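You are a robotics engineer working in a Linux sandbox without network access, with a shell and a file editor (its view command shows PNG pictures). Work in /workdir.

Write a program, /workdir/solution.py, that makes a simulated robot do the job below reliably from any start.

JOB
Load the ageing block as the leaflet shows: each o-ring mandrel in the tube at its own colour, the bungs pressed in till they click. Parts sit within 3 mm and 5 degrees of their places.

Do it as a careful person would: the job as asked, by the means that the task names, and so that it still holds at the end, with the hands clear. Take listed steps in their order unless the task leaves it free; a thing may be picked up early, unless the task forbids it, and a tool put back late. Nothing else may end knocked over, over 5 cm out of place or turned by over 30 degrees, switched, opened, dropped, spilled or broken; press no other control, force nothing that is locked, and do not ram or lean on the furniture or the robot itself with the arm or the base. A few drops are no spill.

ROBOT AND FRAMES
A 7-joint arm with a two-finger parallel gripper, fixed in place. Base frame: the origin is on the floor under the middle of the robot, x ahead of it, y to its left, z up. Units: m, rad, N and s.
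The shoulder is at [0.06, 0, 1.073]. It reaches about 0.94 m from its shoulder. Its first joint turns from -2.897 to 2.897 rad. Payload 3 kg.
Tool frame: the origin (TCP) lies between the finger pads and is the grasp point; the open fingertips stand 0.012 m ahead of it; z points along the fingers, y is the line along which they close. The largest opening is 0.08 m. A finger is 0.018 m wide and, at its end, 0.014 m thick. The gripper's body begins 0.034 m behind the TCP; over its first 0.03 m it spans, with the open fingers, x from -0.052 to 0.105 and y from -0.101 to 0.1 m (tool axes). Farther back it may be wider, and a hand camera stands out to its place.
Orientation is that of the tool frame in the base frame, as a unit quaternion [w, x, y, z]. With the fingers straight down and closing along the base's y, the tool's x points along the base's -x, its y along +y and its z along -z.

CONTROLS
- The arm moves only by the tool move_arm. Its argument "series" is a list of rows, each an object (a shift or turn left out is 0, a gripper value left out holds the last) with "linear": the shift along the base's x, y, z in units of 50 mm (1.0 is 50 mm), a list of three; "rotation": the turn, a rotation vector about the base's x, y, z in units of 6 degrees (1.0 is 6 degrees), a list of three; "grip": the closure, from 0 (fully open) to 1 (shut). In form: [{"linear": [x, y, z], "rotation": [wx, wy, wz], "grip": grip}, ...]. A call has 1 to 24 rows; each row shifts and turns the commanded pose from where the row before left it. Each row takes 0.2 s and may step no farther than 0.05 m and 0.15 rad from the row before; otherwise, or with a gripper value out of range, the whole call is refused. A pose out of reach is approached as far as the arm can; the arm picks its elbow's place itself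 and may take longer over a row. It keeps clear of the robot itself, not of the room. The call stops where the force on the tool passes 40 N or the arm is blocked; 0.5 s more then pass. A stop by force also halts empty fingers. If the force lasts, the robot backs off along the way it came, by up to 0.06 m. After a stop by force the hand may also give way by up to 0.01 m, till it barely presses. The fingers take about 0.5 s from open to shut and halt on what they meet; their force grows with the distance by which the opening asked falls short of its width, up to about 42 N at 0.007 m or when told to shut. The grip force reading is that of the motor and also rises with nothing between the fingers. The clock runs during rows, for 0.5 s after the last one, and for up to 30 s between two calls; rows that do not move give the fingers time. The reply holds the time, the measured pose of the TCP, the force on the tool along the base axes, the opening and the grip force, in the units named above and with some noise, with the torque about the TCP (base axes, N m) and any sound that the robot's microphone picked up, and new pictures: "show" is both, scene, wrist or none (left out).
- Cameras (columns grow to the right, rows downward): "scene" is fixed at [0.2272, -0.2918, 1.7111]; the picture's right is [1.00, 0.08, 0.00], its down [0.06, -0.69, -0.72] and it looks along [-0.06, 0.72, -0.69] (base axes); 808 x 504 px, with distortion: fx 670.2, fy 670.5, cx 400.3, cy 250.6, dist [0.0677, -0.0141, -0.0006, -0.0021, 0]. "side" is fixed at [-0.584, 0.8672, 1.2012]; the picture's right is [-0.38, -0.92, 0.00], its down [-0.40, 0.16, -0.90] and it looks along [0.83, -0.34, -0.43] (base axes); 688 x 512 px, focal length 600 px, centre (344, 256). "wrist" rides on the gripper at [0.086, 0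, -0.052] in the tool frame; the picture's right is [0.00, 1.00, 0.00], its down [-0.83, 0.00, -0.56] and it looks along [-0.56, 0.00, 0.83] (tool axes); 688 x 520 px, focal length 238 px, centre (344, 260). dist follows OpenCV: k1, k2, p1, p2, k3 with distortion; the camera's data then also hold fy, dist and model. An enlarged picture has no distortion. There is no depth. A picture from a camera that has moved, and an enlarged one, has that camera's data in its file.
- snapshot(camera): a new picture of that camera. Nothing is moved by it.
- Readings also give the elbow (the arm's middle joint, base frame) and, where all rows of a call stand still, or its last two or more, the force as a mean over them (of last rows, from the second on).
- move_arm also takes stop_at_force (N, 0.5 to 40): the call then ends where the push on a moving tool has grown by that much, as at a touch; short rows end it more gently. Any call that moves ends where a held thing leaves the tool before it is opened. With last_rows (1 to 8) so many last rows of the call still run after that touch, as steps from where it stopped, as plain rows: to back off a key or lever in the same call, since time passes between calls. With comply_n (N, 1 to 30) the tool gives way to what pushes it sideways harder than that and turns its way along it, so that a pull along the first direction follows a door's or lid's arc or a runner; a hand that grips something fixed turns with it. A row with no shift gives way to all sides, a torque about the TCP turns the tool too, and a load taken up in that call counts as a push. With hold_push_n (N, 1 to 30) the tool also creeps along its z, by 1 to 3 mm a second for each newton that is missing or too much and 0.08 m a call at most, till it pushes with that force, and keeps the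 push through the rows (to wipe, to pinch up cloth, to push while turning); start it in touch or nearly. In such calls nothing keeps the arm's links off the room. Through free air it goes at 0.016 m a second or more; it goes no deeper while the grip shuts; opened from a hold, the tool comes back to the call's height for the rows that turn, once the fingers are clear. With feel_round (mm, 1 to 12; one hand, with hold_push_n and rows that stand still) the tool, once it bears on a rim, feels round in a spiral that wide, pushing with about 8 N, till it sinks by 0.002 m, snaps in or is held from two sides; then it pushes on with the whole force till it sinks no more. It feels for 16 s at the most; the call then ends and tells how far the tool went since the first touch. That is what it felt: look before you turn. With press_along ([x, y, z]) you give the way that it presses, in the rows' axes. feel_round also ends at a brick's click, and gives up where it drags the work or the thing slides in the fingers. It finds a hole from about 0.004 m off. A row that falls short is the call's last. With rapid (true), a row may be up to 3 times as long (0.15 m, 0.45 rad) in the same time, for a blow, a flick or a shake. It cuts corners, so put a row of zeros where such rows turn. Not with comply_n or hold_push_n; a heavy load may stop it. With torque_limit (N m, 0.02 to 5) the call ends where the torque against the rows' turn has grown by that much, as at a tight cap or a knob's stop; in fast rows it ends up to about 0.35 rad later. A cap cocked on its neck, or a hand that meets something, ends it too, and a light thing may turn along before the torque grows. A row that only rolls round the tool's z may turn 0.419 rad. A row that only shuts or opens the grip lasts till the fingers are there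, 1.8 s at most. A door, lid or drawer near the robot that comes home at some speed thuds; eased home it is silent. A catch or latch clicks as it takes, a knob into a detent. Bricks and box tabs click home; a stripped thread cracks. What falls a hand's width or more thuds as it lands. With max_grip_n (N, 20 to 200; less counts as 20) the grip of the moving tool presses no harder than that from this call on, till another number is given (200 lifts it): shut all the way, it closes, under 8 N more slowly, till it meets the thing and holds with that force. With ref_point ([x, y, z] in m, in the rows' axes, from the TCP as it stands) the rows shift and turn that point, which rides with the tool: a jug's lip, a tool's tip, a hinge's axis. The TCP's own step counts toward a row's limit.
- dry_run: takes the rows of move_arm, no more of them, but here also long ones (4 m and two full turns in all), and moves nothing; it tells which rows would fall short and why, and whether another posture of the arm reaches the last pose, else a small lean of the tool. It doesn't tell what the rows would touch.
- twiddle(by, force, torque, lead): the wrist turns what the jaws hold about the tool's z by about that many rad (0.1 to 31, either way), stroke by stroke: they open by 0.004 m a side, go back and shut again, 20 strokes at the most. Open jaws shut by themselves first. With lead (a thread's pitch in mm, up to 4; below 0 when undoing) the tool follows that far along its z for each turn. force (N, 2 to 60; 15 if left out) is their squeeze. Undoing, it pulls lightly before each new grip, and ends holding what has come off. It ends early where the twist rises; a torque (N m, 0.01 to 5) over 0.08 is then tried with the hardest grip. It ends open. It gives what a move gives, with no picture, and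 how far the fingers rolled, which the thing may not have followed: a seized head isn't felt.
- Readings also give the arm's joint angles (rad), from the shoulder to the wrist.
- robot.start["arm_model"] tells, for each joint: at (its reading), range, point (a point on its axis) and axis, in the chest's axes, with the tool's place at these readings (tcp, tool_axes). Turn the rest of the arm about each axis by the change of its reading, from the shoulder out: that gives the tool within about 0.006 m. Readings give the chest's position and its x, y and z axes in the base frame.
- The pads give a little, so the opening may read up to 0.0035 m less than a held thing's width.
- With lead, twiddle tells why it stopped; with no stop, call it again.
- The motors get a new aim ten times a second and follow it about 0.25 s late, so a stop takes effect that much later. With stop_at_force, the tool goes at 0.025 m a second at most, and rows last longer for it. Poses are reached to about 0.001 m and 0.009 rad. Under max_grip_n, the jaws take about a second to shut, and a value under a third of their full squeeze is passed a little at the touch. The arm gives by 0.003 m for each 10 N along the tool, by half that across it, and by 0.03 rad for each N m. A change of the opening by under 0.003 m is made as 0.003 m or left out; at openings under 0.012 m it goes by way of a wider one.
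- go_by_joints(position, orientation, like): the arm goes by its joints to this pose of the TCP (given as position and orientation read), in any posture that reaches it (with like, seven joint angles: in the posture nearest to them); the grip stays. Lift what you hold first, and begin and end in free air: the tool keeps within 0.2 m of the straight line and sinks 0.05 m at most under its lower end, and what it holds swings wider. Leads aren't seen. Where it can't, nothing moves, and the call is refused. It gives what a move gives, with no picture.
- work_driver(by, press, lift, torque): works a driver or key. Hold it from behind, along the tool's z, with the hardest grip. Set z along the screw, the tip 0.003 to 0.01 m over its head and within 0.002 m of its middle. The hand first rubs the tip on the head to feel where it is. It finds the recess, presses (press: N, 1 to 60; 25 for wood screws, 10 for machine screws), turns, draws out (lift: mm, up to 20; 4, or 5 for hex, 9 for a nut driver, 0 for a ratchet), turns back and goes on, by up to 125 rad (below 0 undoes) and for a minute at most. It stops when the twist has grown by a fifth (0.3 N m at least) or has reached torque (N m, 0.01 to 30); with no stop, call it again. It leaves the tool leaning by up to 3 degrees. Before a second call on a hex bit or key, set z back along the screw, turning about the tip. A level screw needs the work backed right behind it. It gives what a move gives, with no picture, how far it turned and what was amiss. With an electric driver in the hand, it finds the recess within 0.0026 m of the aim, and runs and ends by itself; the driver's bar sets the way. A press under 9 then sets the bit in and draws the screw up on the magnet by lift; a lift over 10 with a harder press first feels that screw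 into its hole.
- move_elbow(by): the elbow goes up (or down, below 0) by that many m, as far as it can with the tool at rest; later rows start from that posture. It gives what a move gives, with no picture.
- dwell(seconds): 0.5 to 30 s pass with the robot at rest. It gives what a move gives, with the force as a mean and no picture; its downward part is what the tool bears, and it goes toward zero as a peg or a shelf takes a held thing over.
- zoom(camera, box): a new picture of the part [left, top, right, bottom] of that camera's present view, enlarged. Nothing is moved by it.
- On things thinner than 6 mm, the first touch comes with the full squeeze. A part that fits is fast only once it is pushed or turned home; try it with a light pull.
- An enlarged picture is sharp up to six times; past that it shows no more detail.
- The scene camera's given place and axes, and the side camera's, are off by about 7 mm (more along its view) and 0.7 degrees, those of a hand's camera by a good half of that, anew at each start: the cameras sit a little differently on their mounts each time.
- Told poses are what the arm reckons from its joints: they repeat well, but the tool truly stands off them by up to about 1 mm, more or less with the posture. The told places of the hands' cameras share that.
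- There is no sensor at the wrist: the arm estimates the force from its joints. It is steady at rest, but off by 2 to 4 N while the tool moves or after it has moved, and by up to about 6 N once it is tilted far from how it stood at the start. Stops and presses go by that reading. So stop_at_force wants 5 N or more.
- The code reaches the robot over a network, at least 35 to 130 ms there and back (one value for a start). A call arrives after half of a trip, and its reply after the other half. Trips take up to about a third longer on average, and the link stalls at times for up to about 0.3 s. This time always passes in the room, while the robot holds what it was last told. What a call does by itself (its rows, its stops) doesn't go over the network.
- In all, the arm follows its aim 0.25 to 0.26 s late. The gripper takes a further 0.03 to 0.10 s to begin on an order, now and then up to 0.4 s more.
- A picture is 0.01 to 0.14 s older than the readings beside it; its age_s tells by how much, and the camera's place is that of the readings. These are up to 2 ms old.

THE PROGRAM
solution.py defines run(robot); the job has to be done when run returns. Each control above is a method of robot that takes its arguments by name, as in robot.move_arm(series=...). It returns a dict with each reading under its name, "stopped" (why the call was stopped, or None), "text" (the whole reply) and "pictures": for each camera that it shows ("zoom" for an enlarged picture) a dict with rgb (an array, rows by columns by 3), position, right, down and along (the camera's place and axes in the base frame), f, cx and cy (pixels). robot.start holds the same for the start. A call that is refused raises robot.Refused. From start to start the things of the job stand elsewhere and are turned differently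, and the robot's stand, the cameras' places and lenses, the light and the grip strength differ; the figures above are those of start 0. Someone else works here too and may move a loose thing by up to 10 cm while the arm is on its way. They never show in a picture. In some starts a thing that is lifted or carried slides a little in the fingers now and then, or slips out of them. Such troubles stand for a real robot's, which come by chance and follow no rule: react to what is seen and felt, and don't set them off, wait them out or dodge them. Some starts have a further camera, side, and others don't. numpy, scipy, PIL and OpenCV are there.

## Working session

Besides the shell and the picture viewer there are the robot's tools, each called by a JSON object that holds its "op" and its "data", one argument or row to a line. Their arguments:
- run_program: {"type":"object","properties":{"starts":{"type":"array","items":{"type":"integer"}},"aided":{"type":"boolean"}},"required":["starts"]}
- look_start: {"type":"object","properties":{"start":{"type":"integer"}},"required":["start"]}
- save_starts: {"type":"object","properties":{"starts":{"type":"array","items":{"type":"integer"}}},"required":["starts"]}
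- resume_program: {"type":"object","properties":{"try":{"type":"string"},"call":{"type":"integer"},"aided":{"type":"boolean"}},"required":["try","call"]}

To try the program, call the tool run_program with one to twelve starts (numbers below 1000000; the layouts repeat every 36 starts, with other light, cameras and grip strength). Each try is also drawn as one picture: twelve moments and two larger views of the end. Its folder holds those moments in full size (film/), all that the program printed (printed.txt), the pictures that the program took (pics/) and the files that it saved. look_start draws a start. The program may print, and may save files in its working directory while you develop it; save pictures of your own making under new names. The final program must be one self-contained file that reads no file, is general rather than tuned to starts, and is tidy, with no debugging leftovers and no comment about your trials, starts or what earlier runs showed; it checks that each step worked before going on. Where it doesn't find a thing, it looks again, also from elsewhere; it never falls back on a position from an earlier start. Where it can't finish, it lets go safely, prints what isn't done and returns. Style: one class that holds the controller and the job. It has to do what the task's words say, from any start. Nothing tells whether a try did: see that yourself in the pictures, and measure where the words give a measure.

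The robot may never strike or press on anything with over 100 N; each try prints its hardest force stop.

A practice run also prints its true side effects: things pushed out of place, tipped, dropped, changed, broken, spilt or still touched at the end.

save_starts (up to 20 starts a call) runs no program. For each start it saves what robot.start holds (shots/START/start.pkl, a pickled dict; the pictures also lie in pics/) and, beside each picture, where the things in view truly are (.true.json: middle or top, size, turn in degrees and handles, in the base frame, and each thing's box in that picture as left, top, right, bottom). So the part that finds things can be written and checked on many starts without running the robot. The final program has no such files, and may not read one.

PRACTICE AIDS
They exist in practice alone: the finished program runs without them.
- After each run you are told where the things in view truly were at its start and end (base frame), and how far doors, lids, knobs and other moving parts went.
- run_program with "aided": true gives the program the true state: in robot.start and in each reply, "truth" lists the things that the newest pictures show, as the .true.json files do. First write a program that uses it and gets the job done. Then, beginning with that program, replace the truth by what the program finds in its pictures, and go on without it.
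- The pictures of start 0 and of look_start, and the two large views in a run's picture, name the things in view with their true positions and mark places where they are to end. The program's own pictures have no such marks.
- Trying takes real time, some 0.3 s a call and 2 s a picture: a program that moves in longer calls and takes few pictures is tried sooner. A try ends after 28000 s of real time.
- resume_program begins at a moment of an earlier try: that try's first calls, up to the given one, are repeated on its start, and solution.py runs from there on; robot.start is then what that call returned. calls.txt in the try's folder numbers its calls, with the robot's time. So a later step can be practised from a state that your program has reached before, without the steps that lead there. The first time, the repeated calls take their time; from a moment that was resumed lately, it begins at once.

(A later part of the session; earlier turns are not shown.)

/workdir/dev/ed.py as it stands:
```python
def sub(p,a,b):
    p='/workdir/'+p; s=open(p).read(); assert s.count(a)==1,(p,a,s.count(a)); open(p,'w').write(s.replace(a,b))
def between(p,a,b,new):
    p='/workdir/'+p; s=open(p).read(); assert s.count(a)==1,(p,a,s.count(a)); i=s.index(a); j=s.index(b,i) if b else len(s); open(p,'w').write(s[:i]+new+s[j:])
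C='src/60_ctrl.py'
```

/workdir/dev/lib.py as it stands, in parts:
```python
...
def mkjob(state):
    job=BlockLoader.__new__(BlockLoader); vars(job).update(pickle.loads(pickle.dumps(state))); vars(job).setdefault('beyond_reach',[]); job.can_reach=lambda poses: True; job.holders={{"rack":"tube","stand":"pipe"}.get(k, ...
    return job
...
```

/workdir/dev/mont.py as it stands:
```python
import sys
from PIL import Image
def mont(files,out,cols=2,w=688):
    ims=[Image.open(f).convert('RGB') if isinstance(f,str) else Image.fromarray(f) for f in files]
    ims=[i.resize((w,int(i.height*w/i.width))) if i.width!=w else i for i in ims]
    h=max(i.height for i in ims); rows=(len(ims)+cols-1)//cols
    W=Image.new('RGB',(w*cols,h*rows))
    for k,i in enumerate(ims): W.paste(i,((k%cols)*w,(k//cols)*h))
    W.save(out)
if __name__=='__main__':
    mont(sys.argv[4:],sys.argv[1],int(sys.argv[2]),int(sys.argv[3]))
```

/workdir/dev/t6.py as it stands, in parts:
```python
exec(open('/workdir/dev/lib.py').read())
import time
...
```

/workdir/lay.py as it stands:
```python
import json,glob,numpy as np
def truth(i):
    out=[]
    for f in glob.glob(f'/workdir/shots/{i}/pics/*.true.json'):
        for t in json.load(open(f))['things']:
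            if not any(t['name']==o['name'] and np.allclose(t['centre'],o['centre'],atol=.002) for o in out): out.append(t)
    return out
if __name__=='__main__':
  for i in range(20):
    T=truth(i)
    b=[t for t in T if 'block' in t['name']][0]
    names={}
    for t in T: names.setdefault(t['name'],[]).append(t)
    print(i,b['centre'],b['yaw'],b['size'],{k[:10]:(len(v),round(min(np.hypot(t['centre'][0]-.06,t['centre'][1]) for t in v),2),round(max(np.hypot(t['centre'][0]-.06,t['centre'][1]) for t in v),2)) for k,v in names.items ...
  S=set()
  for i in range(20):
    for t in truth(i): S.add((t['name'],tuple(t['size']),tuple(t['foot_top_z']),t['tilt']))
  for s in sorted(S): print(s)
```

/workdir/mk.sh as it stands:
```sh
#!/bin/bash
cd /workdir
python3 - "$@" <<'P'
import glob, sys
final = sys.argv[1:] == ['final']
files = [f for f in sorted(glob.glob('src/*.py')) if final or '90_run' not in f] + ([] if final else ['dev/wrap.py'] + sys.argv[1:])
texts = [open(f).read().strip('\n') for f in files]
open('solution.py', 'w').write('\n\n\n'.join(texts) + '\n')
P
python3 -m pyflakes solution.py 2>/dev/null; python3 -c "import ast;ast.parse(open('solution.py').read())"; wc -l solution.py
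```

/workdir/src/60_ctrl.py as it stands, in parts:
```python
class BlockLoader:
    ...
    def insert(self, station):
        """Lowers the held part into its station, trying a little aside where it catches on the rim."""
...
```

View /tmp/m.png

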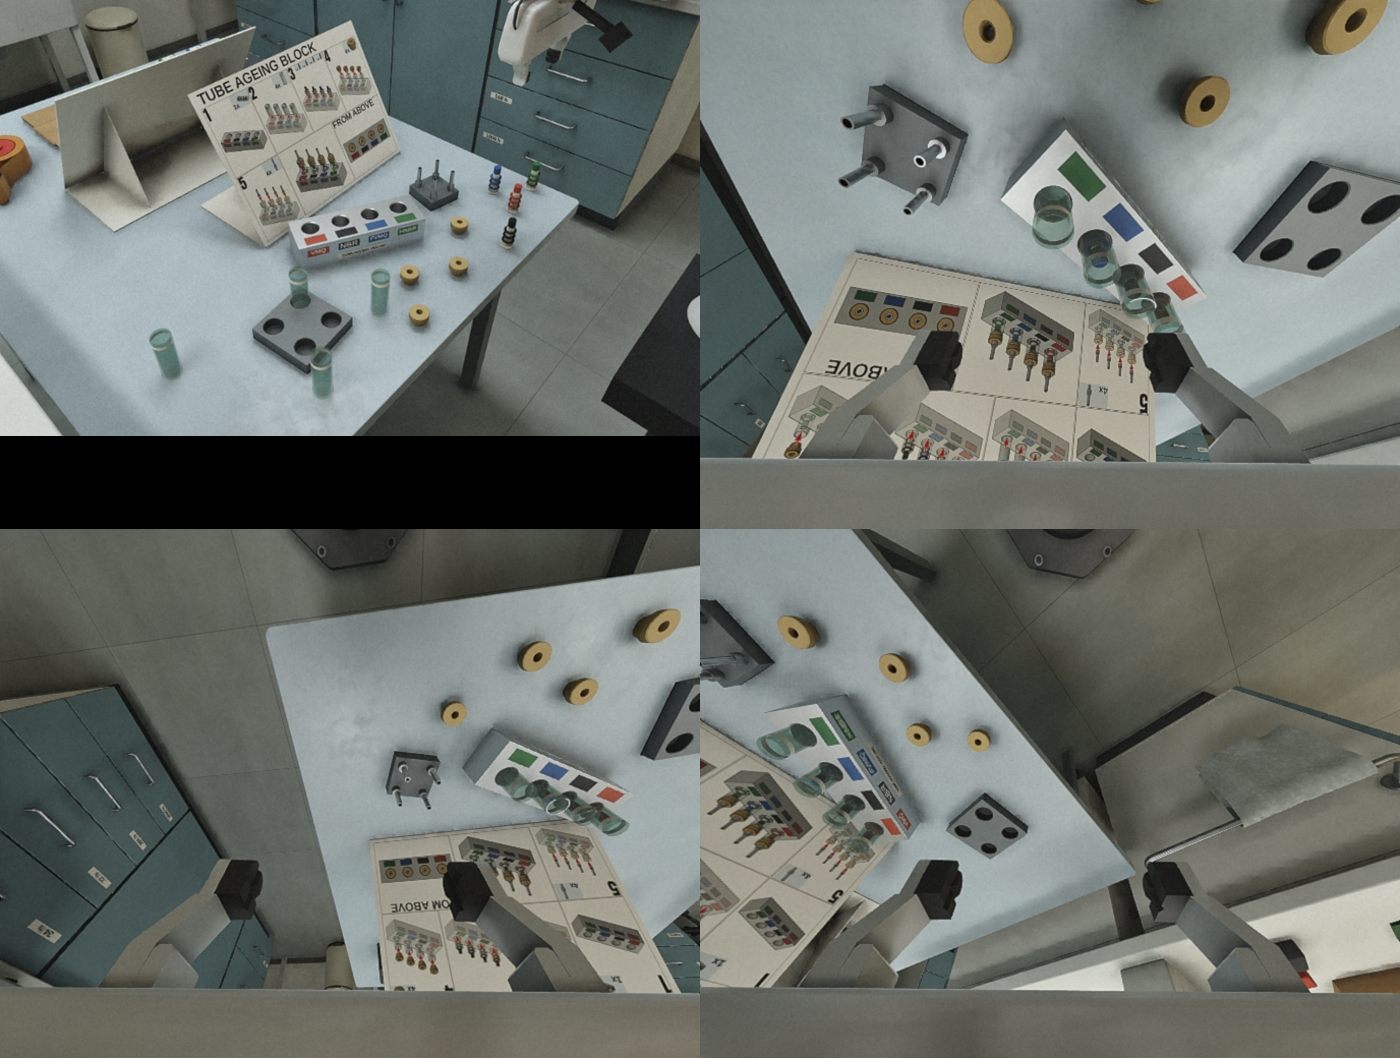

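```bash
cd /workdir; python3 - <<'P'
import sys; sys.path.insert(0,'dev')
from ed import *
sub('dev/lib.py',"vars(job).setdefault('beyond_reach',[]);","vars(job).setdefault('beyond_reach',[]); vars(job).setdefault('elbow',np.zeros(3));")
P
./mk.sh
```

```text
2128 solution.py
```

{"op": "run_program", "data": {
  "starts": [217,234,235,236,237,238,239,240,241,242,243,244]
}}

```text
start 217: the program ran to its end; ended at 612 s after 428 calls; force stops 0; side effects: none; picture: runs/074_start217/film.png
truly, at the start (base frame, m): ageing block middle [0.256, 0.603, 0.757], turned -40.0 degrees; ageing tube middle [-0.061, 0.652, 0.772], turned 7.0 degrees; ageing tube middle [0.047, 0.599, 0.772], turned 59.0 degrees; ageing tube middle [0.002, 0.779, 0.776], turned 61.0 degrees; ageing tube middle [0.094, 0.776, 0.772], turned 129.0 degrees; o-ring mandrel middle [0.41, 0.512, 0.762], turned 118.0 degrees; o-ring mandrel middle [0.179, 0.432, 0.762], turned -51.0 degrees; o-ring mandrel middle [0.452, 0.439, 0.762], turned -21.0 degrees; o-ring mandrel middle [0.292, 0.323, 0.762], turned 9.0 degrees; vent pipe middle [0.269, 0.414, 0.766], turned 44.0 degrees; vent pipe middle [0.301, 0.381, 0.766], turned 44.0 degrees; vent pipe middle [0.302, 0.446, 0.766], turned 44.0 degrees; vent pipe middle [0.334, 0.413, 0.766], turned 44.0 degrees; bored bung middle [0.174, 0.516, 0.742], turned 101.0 degrees; bored bung middle [0.129, 0.462, 0.742], turned 102.0 degrees; bored bung middle [0.242, 0.463, 0.742], turned -164.0 degrees
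truly, at the end (base frame, m): ageing block middle [0.256, 0.603, 0.757], turned -40.0 degrees; ageing tube middle [0.195, 0.665, 0.787], turned 104.0 degrees; ageing tube middle [0.239, 0.628, 0.787], turned 108.0 degrees; ageing tube middle [0.328, 0.555, 0.787], turned 118.0 degrees; ageing tube middle [0.283, 0.592, 0.787], turned -141.0 degrees; o-ring mandrel middle [0.196, 0.664, 0.781], turned -86.0 degrees; o-ring mandrel middle [0.239, 0.629, 0.781], turned -19.0 degrees; o-ring mandrel middle [0.283, 0.592, 0.781], turned 70.0 degrees; o-ring mandrel middle [0.327, 0.555, 0.781], turned 25.0 degrees; vent pipe middle [0.195, 0.664, 0.856], turned 30.0 degrees; vent pipe middle [0.24, 0.628, 0.856], turned 45.0 degrees; vent pipe middle [0.283, 0.592, 0.856], turned 20.0 degrees; vent pipe middle [0.327, 0.556, 0.856], turned 45.0 degrees; bored bung middle [0.239, 0.628, 0.83], turned -162.0 degrees; bored bung middle [0.195, 0.665, 0.83], turned -76.0 degrees; bored bung middle [0.328, 0.555, 0.83], turned 28.0 degrees

loaded 16 clicked 4 calls 428 real 851

start 234: the program ran to its end; ended at 629 s after 440 calls; force stops 0; side effects: none; picture: runs/074_start234/film.png
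truly, at the start (base frame, m): ageing block middle [0.759, 0.205, 0.757], turned -96.0 degrees; ageing tube middle [0.703, 0.6, 0.772], turned -40.0 degrees; ageing tube middle [0.529, 0.379, 0.772], turned -104.0 degrees; ageing tube middle [0.828, 0.432, 0.772], turned 33.0 degrees; ageing tube middle [0.719, 0.384, 0.772], turned -138.0 degrees; o-ring mandrel middle [0.728, 0.026, 0.762], turned -24.0 degrees; o-ring mandrel middle [0.533, -0.061, 0.762], turned 105.0 degrees; o-ring mandrel middle [0.761, -0.05, 0.762], turned -39.0 degrees; o-ring mandrel middle [0.698, -0.028, 0.762], turned -69.0 degrees; vent pipe middle [0.567, 0.059, 0.766], turned -5.0 degrees; vent pipe middle [0.562, 0.013, 0.766], turned -5.0 degrees; vent pipe middle [0.613, 0.054, 0.766], turned -5.0 degrees; vent pipe middle [0.608, 0.009, 0.766], turned -5.0 degrees; bored bung middle [0.664, 0.298, 0.742], turned -133.0 degrees; bored bung middle [0.52, 0.236, 0.742], turned -157.0 degrees; bored bung middle [0.662, 0.173, 0.742], turned -130.0 degrees
truly, at the end (base frame, m): ageing block middle [0.759, 0.205, 0.757], turned -96.0 degrees; ageing tube middle [0.765, 0.175, 0.787], turned -67.0 degrees; ageing tube middle [0.771, 0.232, 0.787], turned -7.0 degrees; ageing tube middle [0.759, 0.119, 0.787], turned 57.0 degrees; ageing tube middle [0.777, 0.289, 0.787], turned -76.0 degrees; o-ring mandrel middle [0.778, 0.29, 0.781], turned 41.0 degrees; o-ring mandrel middle [0.771, 0.232, 0.781], turned -123.0 degrees; o-ring mandrel middle [0.765, 0.176, 0.781], turned -90.0 degrees; o-ring mandrel middle [0.758, 0.119, 0.781], turned -133.0 degrees; vent pipe middle [0.777, 0.289, 0.856], turned -35.0 degrees; vent pipe middle [0.772, 0.232, 0.856], turned 3.0 degrees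; vent pipe middle [0.765, 0.176, 0.856], turned -25.0 degrees; vent pipe middle [0.758, 0.119, 0.856], turned -11.0 degrees; bored bung middle [0.771, 0.232, 0.83], turned -7.0 degrees; bored bung middle [0.777, 0.289, 0.83], turned -76.0 degrees; bored bung middle [0.759, 0.119, 0.83], turned -33.0 degrees
[284] Setback: the bung tipped in the tube's mouth.
loaded 16 clicked 4 calls 440 real 947

start 235: the program ran to its end; ended at 683 s after 485 calls; force stops 0; side effects: none; picture: runs/074_start235/film.png
truly, at the start (base frame, m): ageing block middle [0.643, 0.391, 0.757], turned -94.0 degrees; ageing tube middle [0.39, 0.62, 0.772], turned -28.0 degrees; ageing tube middle [0.413, 0.475, 0.772], turned -18.0 degrees; ageing tube middle [0.488, 0.699, 0.772], turned -151.0 degrees; ageing tube middle [0.558, 0.49, 0.772], turned 103.0 degrees; o-ring mandrel middle [0.637, 0.221, 0.762], turned -129.0 degrees; o-ring mandrel middle [0.392, 0.094, 0.762], turned -143.0 degrees; o-ring mandrel middle [0.506, 0.126, 0.762], turned 121.0 degrees; o-ring mandrel middle [0.53, 0.048, 0.762], turned 138.0 degrees; vent pipe middle [0.448, 0.244, 0.766], turned -12.0 degrees; vent pipe middle [0.438, 0.199, 0.766], turned -12.0 degrees; vent pipe middle [0.493, 0.235, 0.766], turned -12.0 degrees; vent pipe middle [0.483, 0.19, 0.766], turned -12.0 degrees; bored bung middle [0.349, 0.445, 0.742], turned 36.0 degrees; bored bung middle [0.558, 0.387, 0.742], turned 28.0 degrees; bored bung middle [0.454, 0.359, 0.742], turned 54.0 degrees
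truly, at the end (base frame, m): ageing block middle [0.643, 0.391, 0.757], turned -94.0 degrees; ageing tube middle [0.658, 0.475, 0.787], turned 3.0 degrees; ageing tube middle [0.654, 0.418, 0.787], turned 102.0 degrees; ageing tube middle [0.647, 0.305, 0.787], turned -168.0 degrees; ageing tube middle [0.65, 0.361, 0.787], turned 149.0 degrees; o-ring mandrel middle [0.658, 0.475, 0.781], turned -65.0 degrees; o-ring mandrel middle [0.654, 0.419, 0.781], turned -30.0 degrees; o-ring mandrel middle [0.65, 0.361, 0.781], turned 151.0 degrees; o-ring mandrel middle [0.647, 0.305, 0.781], turned 143.0 degrees; vent pipe middle [0.654, 0.418, 0.856], turned -34.0 degrees; vent pipe middle [0.65, 0.361, 0.856], turned -35.0 degrees; vent pipe middle [0.658, 0.475, 0.856], turned -35.0 degrees; vent pipe middle [0.646, 0.305, 0.856], turned -24.0 degrees; bored bung middle [0.658, 0.475, 0.83], turned 93.0 degrees; bored bung middle [0.65, 0.361, 0.83], turned 149.0 degrees; bored bung middle [0.654, 0.418, 0.83], turned -168.0 degrees
[304] Setback: the bung slipped out of the fingers.
loaded 16 clicked 4 calls 485 real 941

start 236: the program ran to its end; ended at 601 s after 438 calls; force stops 0; side effects: none; picture: runs/074_start236/film.png
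truly, at the start (base frame, m): ageing block middle [0.184, 0.59, 0.757], turned -44.0 degrees; ageing tube middle [-0.125, 0.799, 0.772], turned 131.0 degrees; ageing tube middle [-0.065, 0.551, 0.772], turned 14.0 degrees; ageing tube middle [0.005, 0.831, 0.772], turned 171.0 degrees; ageing tube middle [0.04, 0.74, 0.772], turned -24.0 degrees; o-ring mandrel middle [0.304, 0.269, 0.762], turned 128.0 degrees; o-ring mandrel middle [0.234, 0.314, 0.762], turned -89.0 degrees; o-ring mandrel middle [0.438, 0.377, 0.762], turned 121.0 degrees; o-ring mandrel middle [0.309, 0.343, 0.762], turned -8.0 degrees; vent pipe middle [0.314, 0.474, 0.766], turned 13.0 degrees; vent pipe middle [0.324, 0.43, 0.766], turned 13.0 degrees; vent pipe middle [0.359, 0.485, 0.766], turned 13.0 degrees; vent pipe middle [0.369, 0.44, 0.766], turned 13.0 degrees; bored bung middle [0.028, 0.547, 0.742], turned -44.0 degrees; bored bung middle [0.09, 0.506, 0.742], turned 173.0 degrees; bored bung middle [0.175, 0.361, 0.742], turned 121.0 degrees
truly, at the end (base frame, m): ageing block middle [0.184, 0.59, 0.757], turned -44.0 degrees; ageing tube middle [0.21, 0.576, 0.787], turned -163.0 degrees; ageing tube middle [0.169, 0.616, 0.787], turned 64.0 degrees; ageing tube middle [0.251, 0.536, 0.787], turned -106.0 degrees; ageing tube middle [0.128, 0.656, 0.787], turned 120.0 degrees; o-ring mandrel middle [0.128, 0.656, 0.781], turned -42.0 degrees; o-ring mandrel middle [0.17, 0.616, 0.781], turned -37.0 degrees; o-ring mandrel middle [0.21, 0.577, 0.781], turned -145.0 degrees; o-ring mandrel middle [0.25, 0.536, 0.781], turned 88.0 degrees; vent pipe middle [0.251, 0.536, 0.856], turned -10.0 degrees; vent pipe middle [0.128, 0.656, 0.856], turned 15.0 degrees; vent pipe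 middle [0.21, 0.576, 0.856], turned 34.0 degrees; vent pipe middle [0.169, 0.616, 0.856], turned 17.0 degrees; bored bung middle [0.169, 0.616, 0.83], turned 64.0 degrees; bored bung middle [0.21, 0.576, 0.83], turned -73.0 degrees; bored bung middle [0.128, 0.656, 0.83], turned -60.0 degrees
[199] Setback: a bung isn't where it was.
loaded 16 clicked 4 calls 438 real 842

start 237: the program ran to its end; ended at 584 s after 416 calls; force stops 0; side effects: none; picture: runs/074_start237/film.png
truly, at the start (base frame, m): ageing block middle [0.528, 0.494, 0.757], turned 140.0 degrees; ageing tube middle [0.182, 0.73, 0.772], turned -44.0 degrees; ageing tube middle [0.216, 0.551, 0.772], turned -7.0 degrees; ageing tube middle [0.257, 0.762, 0.772], turned 11.0 degrees; ageing tube middle [0.435, 0.636, 0.772], turned -117.0 degrees; o-ring mandrel middle [0.584, 0.28, 0.762], turned 32.0 degrees; o-ring mandrel middle [0.494, 0.28, 0.762], turned 38.0 degrees; o-ring mandrel middle [0.707, 0.223, 0.762], turned 146.0 degrees; o-ring mandrel middle [0.608, 0.144, 0.762], turned -87.0 degrees; vent pipe middle [0.639, 0.384, 0.766], turned 42.0 degrees; vent pipe middle [0.67, 0.35, 0.766], turned 42.0 degrees; vent pipe middle [0.673, 0.415, 0.766], turned 42.0 degrees; vent pipe middle [0.704, 0.381, 0.766], turned 42.0 degrees; bored bung middle [0.405, 0.479, 0.742], turned -175.0 degrees; bored bung middle [0.499, 0.39, 0.742], turned 112.0 degrees; bored bung middle [0.39, 0.398, 0.742], turned 34.0 degrees
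truly, at the end (base frame, m): ageing block middle [0.528, 0.494, 0.757], turned 140.0 degrees; ageing tube middle [0.588, 0.432, 0.787], turned -18.0 degrees; ageing tube middle [0.544, 0.469, 0.787], turned 73.0 degrees; ageing tube middle [0.457, 0.543, 0.787], turned 134.0 degrees; ageing tube middle [0.501, 0.505, 0.787], turned -30.0 degrees; o-ring mandrel middle [0.587, 0.432, 0.781], turned 109.0 degrees; o-ring mandrel middle [0.544, 0.469, 0.781], turned 132.0 degrees; o-ring mandrel middle [0.5, 0.506, 0.781], turned -52.0 degrees; o-ring mandrel middle [0.456, 0.543, 0.781], turned 119.0 degrees; vent pipe middle [0.5, 0.506, 0.856], turned 95.0 degrees; vent pipe middle [0.588, 0.432, 0.856], turned 85.0 degrees; vent pipe middle [0.456, 0.543, 0.856], turned 53.0 degrees; vent pipe middle [0.545, 0.469, 0.856], turned 95.0 degrees; bored bung middle [0.457, 0.543, 0.83], turned 44.0 degrees; bored bung middle [0.501, 0.505, 0.83], turned -120.0 degrees; bored bung middle [0.544, 0.469, 0.83], turned 73.0 degrees

loaded 16 clicked 4 calls 416 real 880

start 238: the program ran to its end; ended at 595 s after 434 calls; force stops 0; side effects: none; picture: runs/074_start238/film.png
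truly, at the start (base frame, m): ageing block middle [0.599, 0.424, 0.757], turned -61.0 degrees; ageing tube middle [0.227, 0.531, 0.776], turned 47.0 degrees; ageing tube middle [0.381, 0.437, 0.772], turned 78.0 degrees; ageing tube middle [0.389, 0.692, 0.772], turned 178.0 degrees; ageing tube middle [0.415, 0.355, 0.772], turned -126.0 degrees; o-ring mandrel middle [0.781, 0.313, 0.762], turned 33.0 degrees; o-ring mandrel middle [0.599, 0.094, 0.762], turned -23.0 degrees; o-ring mandrel middle [0.649, 0.215, 0.762], turned 77.0 degrees; o-ring mandrel middle [0.656, 0.069, 0.762], turned -162.0 degrees; vent pipe middle [0.549, 0.26, 0.766], turned 42.0 degrees; vent pipe middle [0.579, 0.226, 0.766], turned 42.0 degrees; vent pipe middle [0.583, 0.291, 0.766], turned 42.0 degrees; vent pipe middle [0.614, 0.256, 0.766], turned 42.0 degrees; bored bung middle [0.306, 0.405, 0.742], turned -39.0 degrees; bored bung middle [0.472, 0.23, 0.742], turned 73.0 degrees; bored bung middle [0.457, 0.311, 0.742], turned -19.0 degrees
truly, at the end (base frame, m): ageing block middle [0.599, 0.424, 0.757], turned -61.0 degrees; ageing tube middle [0.566, 0.503, 0.787], turned 108.0 degrees; ageing tube middle [0.593, 0.453, 0.787], turned 123.0 degrees; ageing tube middle [0.649, 0.353, 0.787], turned -93.0 degrees; ageing tube middle [0.62, 0.403, 0.787], turned -36.0 degrees; o-ring mandrel middle [0.566, 0.502, 0.781], turned 139.0 degrees; o-ring mandrel middle [0.593, 0.452, 0.781], turned -26.0 degrees; o-ring mandrel middle [0.62, 0.402, 0.781], turned 165.0 degrees; o-ring mandrel middle [0.649, 0.353, 0.781], turned -67.0 degrees; vent pipe middle [0.593, 0.453, 0.856], turned 55.0 degrees; vent pipe middle [0.566, 0.504, 0.856], turned 85.0 degrees; vent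 pipe middle [0.649, 0.353, 0.856], turned 33.0 degrees; vent pipe middle [0.62, 0.403, 0.856], turned -10.0 degrees; bored bung middle [0.593, 0.453, 0.83], turned 33.0 degrees; bored bung middle [0.566, 0.503, 0.83], turned -162.0 degrees; bored bung middle [0.649, 0.353, 0.83], turned 87.0 degrees
[233] Setback: the bung slipped out of the fingers.
loaded 16 clicked 4 calls 434 real 821

start 239: the program ran to its end; ended at 568 s after 404 calls; force stops 0; side effects: none; picture: runs/074_start239/film.png
truly, at the start (base frame, m): ageing block middle [0.52, 0.381, 0.757], turned 72.0 degrees; ageing tube middle [0.426, 0.663, 0.772], turned -59.0 degrees; ageing tube middle [0.428, 0.563, 0.772], turned -101.0 degrees; ageing tube middle [0.467, 0.782, 0.772], turned -20.0 degrees; ageing tube middle [0.57, 0.597, 0.776], turned 13.0 degrees; o-ring mandrel middle [0.575, 0.105, 0.762], turned 38.0 degrees; o-ring mandrel middle [0.392, 0.186, 0.762], turned -60.0 degrees; o-ring mandrel middle [0.441, 0.144, 0.762], turned 12.0 degrees; o-ring mandrel middle [0.404, 0.061, 0.762], turned 156.0 degrees; vent pipe middle [0.501, 0.218, 0.766], turned -2.0 degrees; vent pipe middle [0.5, 0.172, 0.766], turned -2.0 degrees; vent pipe middle [0.547, 0.216, 0.766], turned -2.0 degrees; vent pipe middle [0.546, 0.17, 0.766], turned -2.0 degrees; bored bung middle [0.384, 0.499, 0.742], turned -133.0 degrees; bored bung middle [0.387, 0.439, 0.742], turned 15.0 degrees; bored bung middle [0.399, 0.356, 0.742], turned 49.0 degrees
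truly, at the end (base frame, m): ageing block middle [0.52, 0.381, 0.757], turned 72.0 degrees; ageing tube middle [0.502, 0.356, 0.787], turned 2.0 degrees; ageing tube middle [0.485, 0.302, 0.787], turned -158.0 degrees; ageing tube middle [0.537, 0.465, 0.787], turned -134.0 degrees; ageing tube middle [0.52, 0.411, 0.787], turned 92.0 degrees; o-ring mandrel middle [0.485, 0.301, 0.781], turned -25.0 degrees; o-ring mandrel middle [0.501, 0.355, 0.781], turned -4.0 degrees; o-ring mandrel middle [0.519, 0.41, 0.781], turned 105.0 degrees; o-ring mandrel middle [0.537, 0.465, 0.781], turned 153.0 degrees; vent pipe middle [0.537, 0.465, 0.856], turned -49.0 degrees; vent pipe middle [0.485, 0.302, 0.856], turned -45.0 degrees; vent pipe middle [0.519, 0.411, 0.856], turned -15.0 degrees; vent pipe middle [0.502, 0.356, 0.856], turned -45.0 degrees; bored bung middle [0.502, 0.356, 0.83], turned -88.0 degrees; bored bung middle [0.52, 0.411, 0.83], turned 92.0 degrees; bored bung middle [0.537, 0.465, 0.83], turned 136.0 degrees

loaded 16 clicked 4 calls 404 real 832

start 240: the program ran to its end; ended at 552 s after 403 calls; force stops 0; side effects: none; picture: runs/074_start240/film.png
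truly, at the start (base frame, m): ageing block middle [0.611, 0.179, 0.757], turned -70.0 degrees; ageing tube middle [0.42, 0.494, 0.772], turned -149.0 degrees; ageing tube middle [0.389, 0.352, 0.772], turned 83.0 degrees; ageing tube middle [0.669, 0.372, 0.772], turned -142.0 degrees; ageing tube middle [0.584, 0.337, 0.772], turned -2.0 degrees; o-ring mandrel middle [0.574, -0.108, 0.762], turned -1.0 degrees; o-ring mandrel middle [0.368, -0.044, 0.762], turned 11.0 degrees; o-ring mandrel middle [0.487, -0.146, 0.762], turned -37.0 degrees; o-ring mandrel middle [0.373, -0.114, 0.762], turned -158.0 degrees; vent pipe middle [0.438, 0.029, 0.766], turned -18.0 degrees; vent pipe middle [0.424, -0.015, 0.766], turned -18.0 degrees; vent pipe middle [0.482, 0.015, 0.766], turned -18.0 degrees; vent pipe middle [0.468, -0.029, 0.766], turned -18.0 degrees; bored bung middle [0.449, 0.199, 0.742], turned -10.0 degrees; bored bung middle [0.465, 0.282, 0.742], turned -152.0 degrees; bored bung middle [0.465, 0.095, 0.742], turned -84.0 degrees
truly, at the end (base frame, m): ageing block middle [0.611, 0.179, 0.757], turned -70.0 degrees; ageing tube middle [0.629, 0.156, 0.787], turned -61.0 degrees; ageing tube middle [0.61, 0.209, 0.787], turned 156.0 degrees; ageing tube middle [0.591, 0.263, 0.787], turned -85.0 degrees; ageing tube middle [0.648, 0.101, 0.787], turned -58.0 degrees; o-ring mandrel middle [0.59, 0.263, 0.781], turned 78.0 degrees; o-ring mandrel middle [0.61, 0.21, 0.781], turned 109.0 degrees; o-ring mandrel middle [0.629, 0.157, 0.781], turned 127.0 degrees; o-ring mandrel middle [0.649, 0.102, 0.781], turned -98.0 degrees; vent pipe middle [0.59, 0.263, 0.856], turned -10.0 degrees; vent pipe middle [0.61, 0.209, 0.856], turned 5.0 degrees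; vent pipe middle [0.63, 0.156, 0.856], turned -19.0 degrees; vent pipe middle [0.648, 0.102, 0.856], turned -5.0 degrees; bored bung middle [0.591, 0.263, 0.83], turned 95.0 degrees; bored bung middle [0.61, 0.209, 0.83], turned -114.0 degrees; bored bung middle [0.648, 0.101, 0.83], turned 122.0 degrees

loaded 16 clicked 4 calls 403 real 774

start 241: the program ran to its end; ended at 602 s after 436 calls; force stops 0; side effects: none; picture: runs/074_start241/film.png
truly, at the start (base frame, m): ageing block middle [0.523, 0.496, 0.757], turned -47.0 degrees; ageing tube middle [0.158, 0.647, 0.772], turned -160.0 degrees; ageing tube middle [0.253, 0.525, 0.772], turned -179.0 degrees; ageing tube middle [0.284, 0.737, 0.772], turned -62.0 degrees; ageing tube middle [0.361, 0.598, 0.776], turned 31.0 degrees; o-ring mandrel middle [0.595, 0.248, 0.762], turned -88.0 degrees; o-ring mandrel middle [0.551, 0.223, 0.762], turned -48.0 degrees; o-ring mandrel middle [0.804, 0.298, 0.762], turned 12.0 degrees; o-ring mandrel middle [0.613, 0.138, 0.762], turned 45.0 degrees; vent pipe middle [0.669, 0.346, 0.766], turned 32.0 degrees; vent pipe middle [0.694, 0.307, 0.766], turned 32.0 degrees; vent pipe middle [0.708, 0.37, 0.766], turned 32.0 degrees; vent pipe middle [0.733, 0.331, 0.766], turned 32.0 degrees; bored bung middle [0.344, 0.485, 0.742], turned -147.0 degrees; bored bung middle [0.435, 0.437, 0.742], turned 71.0 degrees; bored bung middle [0.507, 0.258, 0.742], turned 53.0 degrees
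truly, at the end (base frame, m): ageing block middle [0.523, 0.496, 0.757], turned -47.0 degrees; ageing tube middle [0.509, 0.523, 0.787], turned -116.0 degrees; ageing tube middle [0.471, 0.564, 0.787], turned -173.0 degrees; ageing tube middle [0.588, 0.44, 0.787], turned -29.0 degrees; ageing tube middle [0.548, 0.481, 0.787], turned 106.0 degrees; o-ring mandrel middle [0.47, 0.565, 0.781], turned -31.0 degrees; o-ring mandrel middle [0.51, 0.523, 0.781], turned 79.0 degrees; o-ring mandrel middle [0.548, 0.482, 0.781], turned 168.0 degrees; o-ring mandrel middle [0.587, 0.44, 0.781], turned -176.0 degrees; vent pipe middle [0.51, 0.523, 0.856], turned 69.0 degrees; vent pipe middle [0.471, 0.564, 0.856], turned 95.0 degrees; vent pipe middle [0.548, 0.481, 0.856], turned -5.0 degrees; vent pipe middle [0.587, 0.439, 0.856], turned 43.0 degrees; bored bung middle [0.509, 0.523, 0.83], turned -26.0 degrees; bored bung middle [0.548, 0.481, 0.83], turned -164.0 degrees; bored bung middle [0.471, 0.564, 0.83], turned -173.0 degrees

loaded 16 clicked 4 calls 436 real 948

start 242: the program ran to its end; ended at 735 s after 505 calls; force stops 0; side effects: none; picture: runs/074_start242/film.png
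truly, at the start (base frame, m): ageing block middle [0.543, 0.35, 0.757], turned -103.0 degrees; ageing tube middle [0.374, 0.673, 0.772], turned -10.0 degrees; ageing tube middle [0.403, 0.438, 0.772], turned -7.0 degrees; ageing tube middle [0.493, 0.609, 0.776], turned 2.0 degrees; ageing tube middle [0.495, 0.546, 0.776], turned 2.0 degrees; o-ring mandrel middle [0.599, 0.152, 0.762], turned 74.0 degrees; o-ring mandrel middle [0.356, 0.275, 0.762], turned 93.0 degrees; o-ring mandrel middle [0.54, 0.001, 0.762], turned -160.0 degrees; o-ring mandrel middle [0.388, 0.058, 0.762], turned -5.0 degrees; vent pipe middle [0.43, 0.156, 0.766], turned 13.0 degrees; vent pipe middle [0.44, 0.111, 0.766], turned 13.0 degrees; vent pipe middle [0.475, 0.166, 0.766], turned 13.0 degrees; vent pipe middle [0.485, 0.121, 0.766], turned 13.0 degrees; bored bung middle [0.392, 0.339, 0.742], turned 76.0 degrees; bored bung middle [0.346, 0.412, 0.742], turned -149.0 degrees; bored bung middle [0.428, 0.264, 0.742], turned 168.0 degrees
truly, at the end (base frame, m): ageing block middle [0.543, 0.35, 0.757], turned -103.0 degrees; ageing tube middle [0.532, 0.265, 0.787], turned -154.0 degrees; ageing tube middle [0.559, 0.375, 0.787], turned 73.0 degrees; ageing tube middle [0.545, 0.32, 0.787], turned 46.0 degrees; ageing tube middle [0.572, 0.431, 0.787], turned 165.0 degrees; o-ring mandrel middle [0.571, 0.431, 0.781], turned -113.0 degrees; o-ring mandrel middle [0.558, 0.376, 0.781], turned 63.0 degrees; o-ring mandrel middle [0.545, 0.32, 0.781], turned -77.0 degrees; o-ring mandrel middle [0.532, 0.264, 0.781], turned -121.0 degrees; vent pipe middle [0.571, 0.431, 0.856], turned -33.0 degrees; vent pipe middle [0.558, 0.375, 0.856], turned -4.0 degrees; vent pipe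 middle [0.545, 0.32, 0.856], turned -33.0 degrees; vent pipe middle [0.532, 0.265, 0.856], turned -1.0 degrees; bored bung middle [0.559, 0.375, 0.83], turned 163.0 degrees; bored bung middle [0.572, 0.431, 0.83], turned 75.0 degrees; bored bung middle [0.532, 0.265, 0.83], turned 116.0 degrees
[145] Setback: the mandrel slipped out of the fingers.
loaded 16 clicked 4 calls 505 real 1052

start 243: the program ran to its end; ended at 549 s after 410 calls; force stops 0; side effects: none; picture: runs/074_start243/film.png
truly, at the start (base frame, m): ageing block middle [0.218, 0.543, 0.757], turned -61.0 degrees; ageing tube middle [-0.127, 0.713, 0.772], turned -178.0 degrees; ageing tube middle [-0.048, 0.549, 0.772], turned -64.0 degrees; ageing tube middle [0.05, 0.723, 0.772], turned 79.0 degrees; ageing tube middle [0.086, 0.648, 0.772], turned -88.0 degrees; o-ring mandrel middle [0.344, 0.402, 0.762], turned -104.0 degrees; o-ring mandrel middle [0.329, 0.266, 0.762], turned -54.0 degrees; o-ring mandrel middle [0.404, 0.317, 0.762], turned 122.0 degrees; o-ring mandrel middle [0.195, 0.26, 0.762], turned -171.0 degrees; vent pipe middle [0.192, 0.344, 0.766], turned 53.0 degrees; vent pipe middle [0.228, 0.316, 0.766], turned 53.0 degrees; vent pipe middle [0.219, 0.38, 0.766], turned 53.0 degrees; vent pipe middle [0.256, 0.353, 0.766], turned 53.0 degrees; bored bung middle [0.081, 0.417, 0.742], turned 39.0 degrees; bored bung middle [0.102, 0.507, 0.742], turned -170.0 degrees; bored bung middle [0.171, 0.429, 0.742], turned 48.0 degrees
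truly, at the end (base frame, m): ageing block middle [0.218, 0.543, 0.757], turned -61.0 degrees; ageing tube middle [0.239, 0.522, 0.787], turned -122.0 degrees; ageing tube middle [0.212, 0.572, 0.787], turned -64.0 degrees; ageing tube middle [0.185, 0.622, 0.787], turned 103.0 degrees; ageing tube middle [0.266, 0.472, 0.787], turned -57.0 degrees; o-ring mandrel middle [0.185, 0.622, 0.781], turned -63.0 degrees; o-ring mandrel middle [0.213, 0.572, 0.781], turned 80.0 degrees; o-ring mandrel middle [0.239, 0.522, 0.781], turned -148.0 degrees; o-ring mandrel middle [0.267, 0.473, 0.781], turned -107.0 degrees; vent pipe middle [0.185, 0.622, 0.856], turned 8.0 degrees; vent pipe middle [0.212, 0.573, 0.856], turned 38.0 degrees; vent pipe middle [0.239, 0.522, 0.856], turned 12.0 degrees; vent pipe middle [0.266, 0.472, 0.856], turned 40.0 degrees; bored bung middle [0.185, 0.622, 0.83], turned 103.0 degrees; bored bung middle [0.212, 0.572, 0.83], turned -64.0 degrees; bored bung middle [0.266, 0.472, 0.83], turned -147.0 degrees

loaded 16 clicked 4 calls 410 real 785

start 244: the program ran to its end; ended at 638 s after 455 calls; force stops 0; side effects: none; picture: runs/074_start244/film.png
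truly, at the start (base frame, m): ageing block middle [0.462, 0.601, 0.757], turned -38.0 degrees; ageing tube middle [0.108, 0.693, 0.772], turned 48.0 degrees; ageing tube middle [0.187, 0.563, 0.772], turned -133.0 degrees; ageing tube middle [0.196, 0.785, 0.772], turned 5.0 degrees; ageing tube middle [0.327, 0.579, 0.772], turned -29.0 degrees; o-ring mandrel middle [0.622, 0.461, 0.762], turned -36.0 degrees; o-ring mandrel middle [0.557, 0.279, 0.762], turned -112.0 degrees; o-ring mandrel middle [0.597, 0.339, 0.762], turned -142.0 degrees; o-ring mandrel middle [0.679, 0.354, 0.762], turned -13.0 degrees; vent pipe middle [0.435, 0.321, 0.766], turned 65.0 degrees; vent pipe middle [0.477, 0.301, 0.766], turned 65.0 degrees; vent pipe middle [0.455, 0.363, 0.766], turned 65.0 degrees; vent pipe middle [0.497, 0.343, 0.766], turned 65.0 degrees; bored bung middle [0.405, 0.507, 0.742], turned -10.0 degrees; bored bung middle [0.279, 0.508, 0.742], turned 158.0 degrees; bored bung middle [0.422, 0.432, 0.742], turned 109.0 degrees
truly, at the end (base frame, m): ageing block middle [0.462, 0.601, 0.757], turned -38.0 degrees; ageing tube middle [0.444, 0.625, 0.787], turned 73.0 degrees; ageing tube middle [0.4, 0.66, 0.787], turned -26.0 degrees; ageing tube middle [0.535, 0.556, 0.787], turned 58.0 degrees; ageing tube middle [0.489, 0.591, 0.787], turned 27.0 degrees; o-ring mandrel middle [0.4, 0.66, 0.781], turned 103.0 degrees; o-ring mandrel middle [0.443, 0.625, 0.781], turned 59.0 degrees; o-ring mandrel middle [0.488, 0.591, 0.781], turned -24.0 degrees; o-ring mandrel middle [0.534, 0.556, 0.781], turned 29.0 degrees; vent pipe middle [0.445, 0.625, 0.856], turned 81.0 degrees; vent pipe middle [0.4, 0.661, 0.856], turned 105.0 degrees; vent pipe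 middle [0.535, 0.556, 0.856], turned 69.0 degrees; vent pipe middle [0.49, 0.591, 0.856], turned 95.0 degrees; bored bung middle [0.489, 0.591, 0.83], turned 117.0 degrees; bored bung middle [0.444, 0.625, 0.83], turned -107.0 degrees; bored bung middle [0.535, 0.556, 0.83], turned 148.0 degrees
[391] Setback: the pipe slipped out of the fingers.
loaded 16 clicked 4 calls 455 real 930
```

```bash
cd /workdir; ./mk.sh final && python3 dev/lint.py; cp solution.py final_v4.py; grep -n -i -E "start ?[0-9]|trial|debug|todo|earlier|truth|open\(|pickle|sleep" solution.py; grep -c "^class " solution.py; grep -n "#" solution.py | cut -c1-150; tail -5 solution.py
```

```text
1984 solution.py
unused in free_hand {'attempt'}
once: ['__init__']
self undefined set() self unused set()
long [] blank3 0
484:    def gaps_at(trial):
486:            ((project(view, apply(trial, edges.points)) - pixels) * normals).sum(1) * pixel_size(view, pivot)
493:            trials = shifted(start, pivot, (amounts + np.eye(len(amounts) + 1, len(amounts), -1) * 1e-3) @ freedoms)
494:            gaps = np.array([gaps_at(trial) for trial in trials])
1
21:# The robot.
33:# The mast on the robot's stand, the hand's way round its back, and a pose with the elbow up to go on from.
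38:# The bench's height only guides the first look; the views from above clear the leaflet by this height.
42:# The block; its frame lies in the middle of its top, with x along the stations.
49:# The leaflet's face: width, length up the slope, lean from the vertical.
52:# Which way each material's logarithmic RGB differs from a neutral grey.
64:# Colours as they differ from the bench's: brightness, red over green, yellow over blue; and their spread.
78:# The square holders of tubes and pipes, each with four holes; `floor` is the height of a part's foot in a hole.
85:# The grid on which views of the bench are compared, and that of the places where a lost part is looked for.
88:# The sideways nudges to try in setting a part in, along the tool's x and y.
91:# The tilt from which a part is too far from upright to go in.
94:# How far a bung is twisted, and how high over its seat; then each push's forces, and how far it goes on after them.
98:# The share of its width that a bung keeps where it gives in the grip.
108:# The parts are turned shapes, listed in the leaflet's order. A profile runs from the foot to the top:
109:# radius and height in mm, and the material from there on ("own" is a mandrel's colour).
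110:# hold, width: how far from the foot the fingers take it, and how wide it is there.
111:# entry, seat: over the block's top, the rim that the foot passes and where the foot ends up.
112:# body, core: heights at which its shade shows, and within what radius.
113:# falls: the tilts in degrees at which it may lie. rights: those from which it stands up when let go.
114:# askew: the tilt up to which it may get stuck in its opening.
145:# The least edge support for a part seen from afar, in a search, from close by and in its seat;
146:# and by how much another pose in the fingers has to fit better to count as a slide.
1190:    # Moving
1301:    # Looking
1628:    # Planning
1727:    # Handling
1914:    # The job
            print(f"Not done: the {STATIONS[station]} station, from its {kind} on.")


def run(robot):
    BlockLoader(robot).do_job()
```

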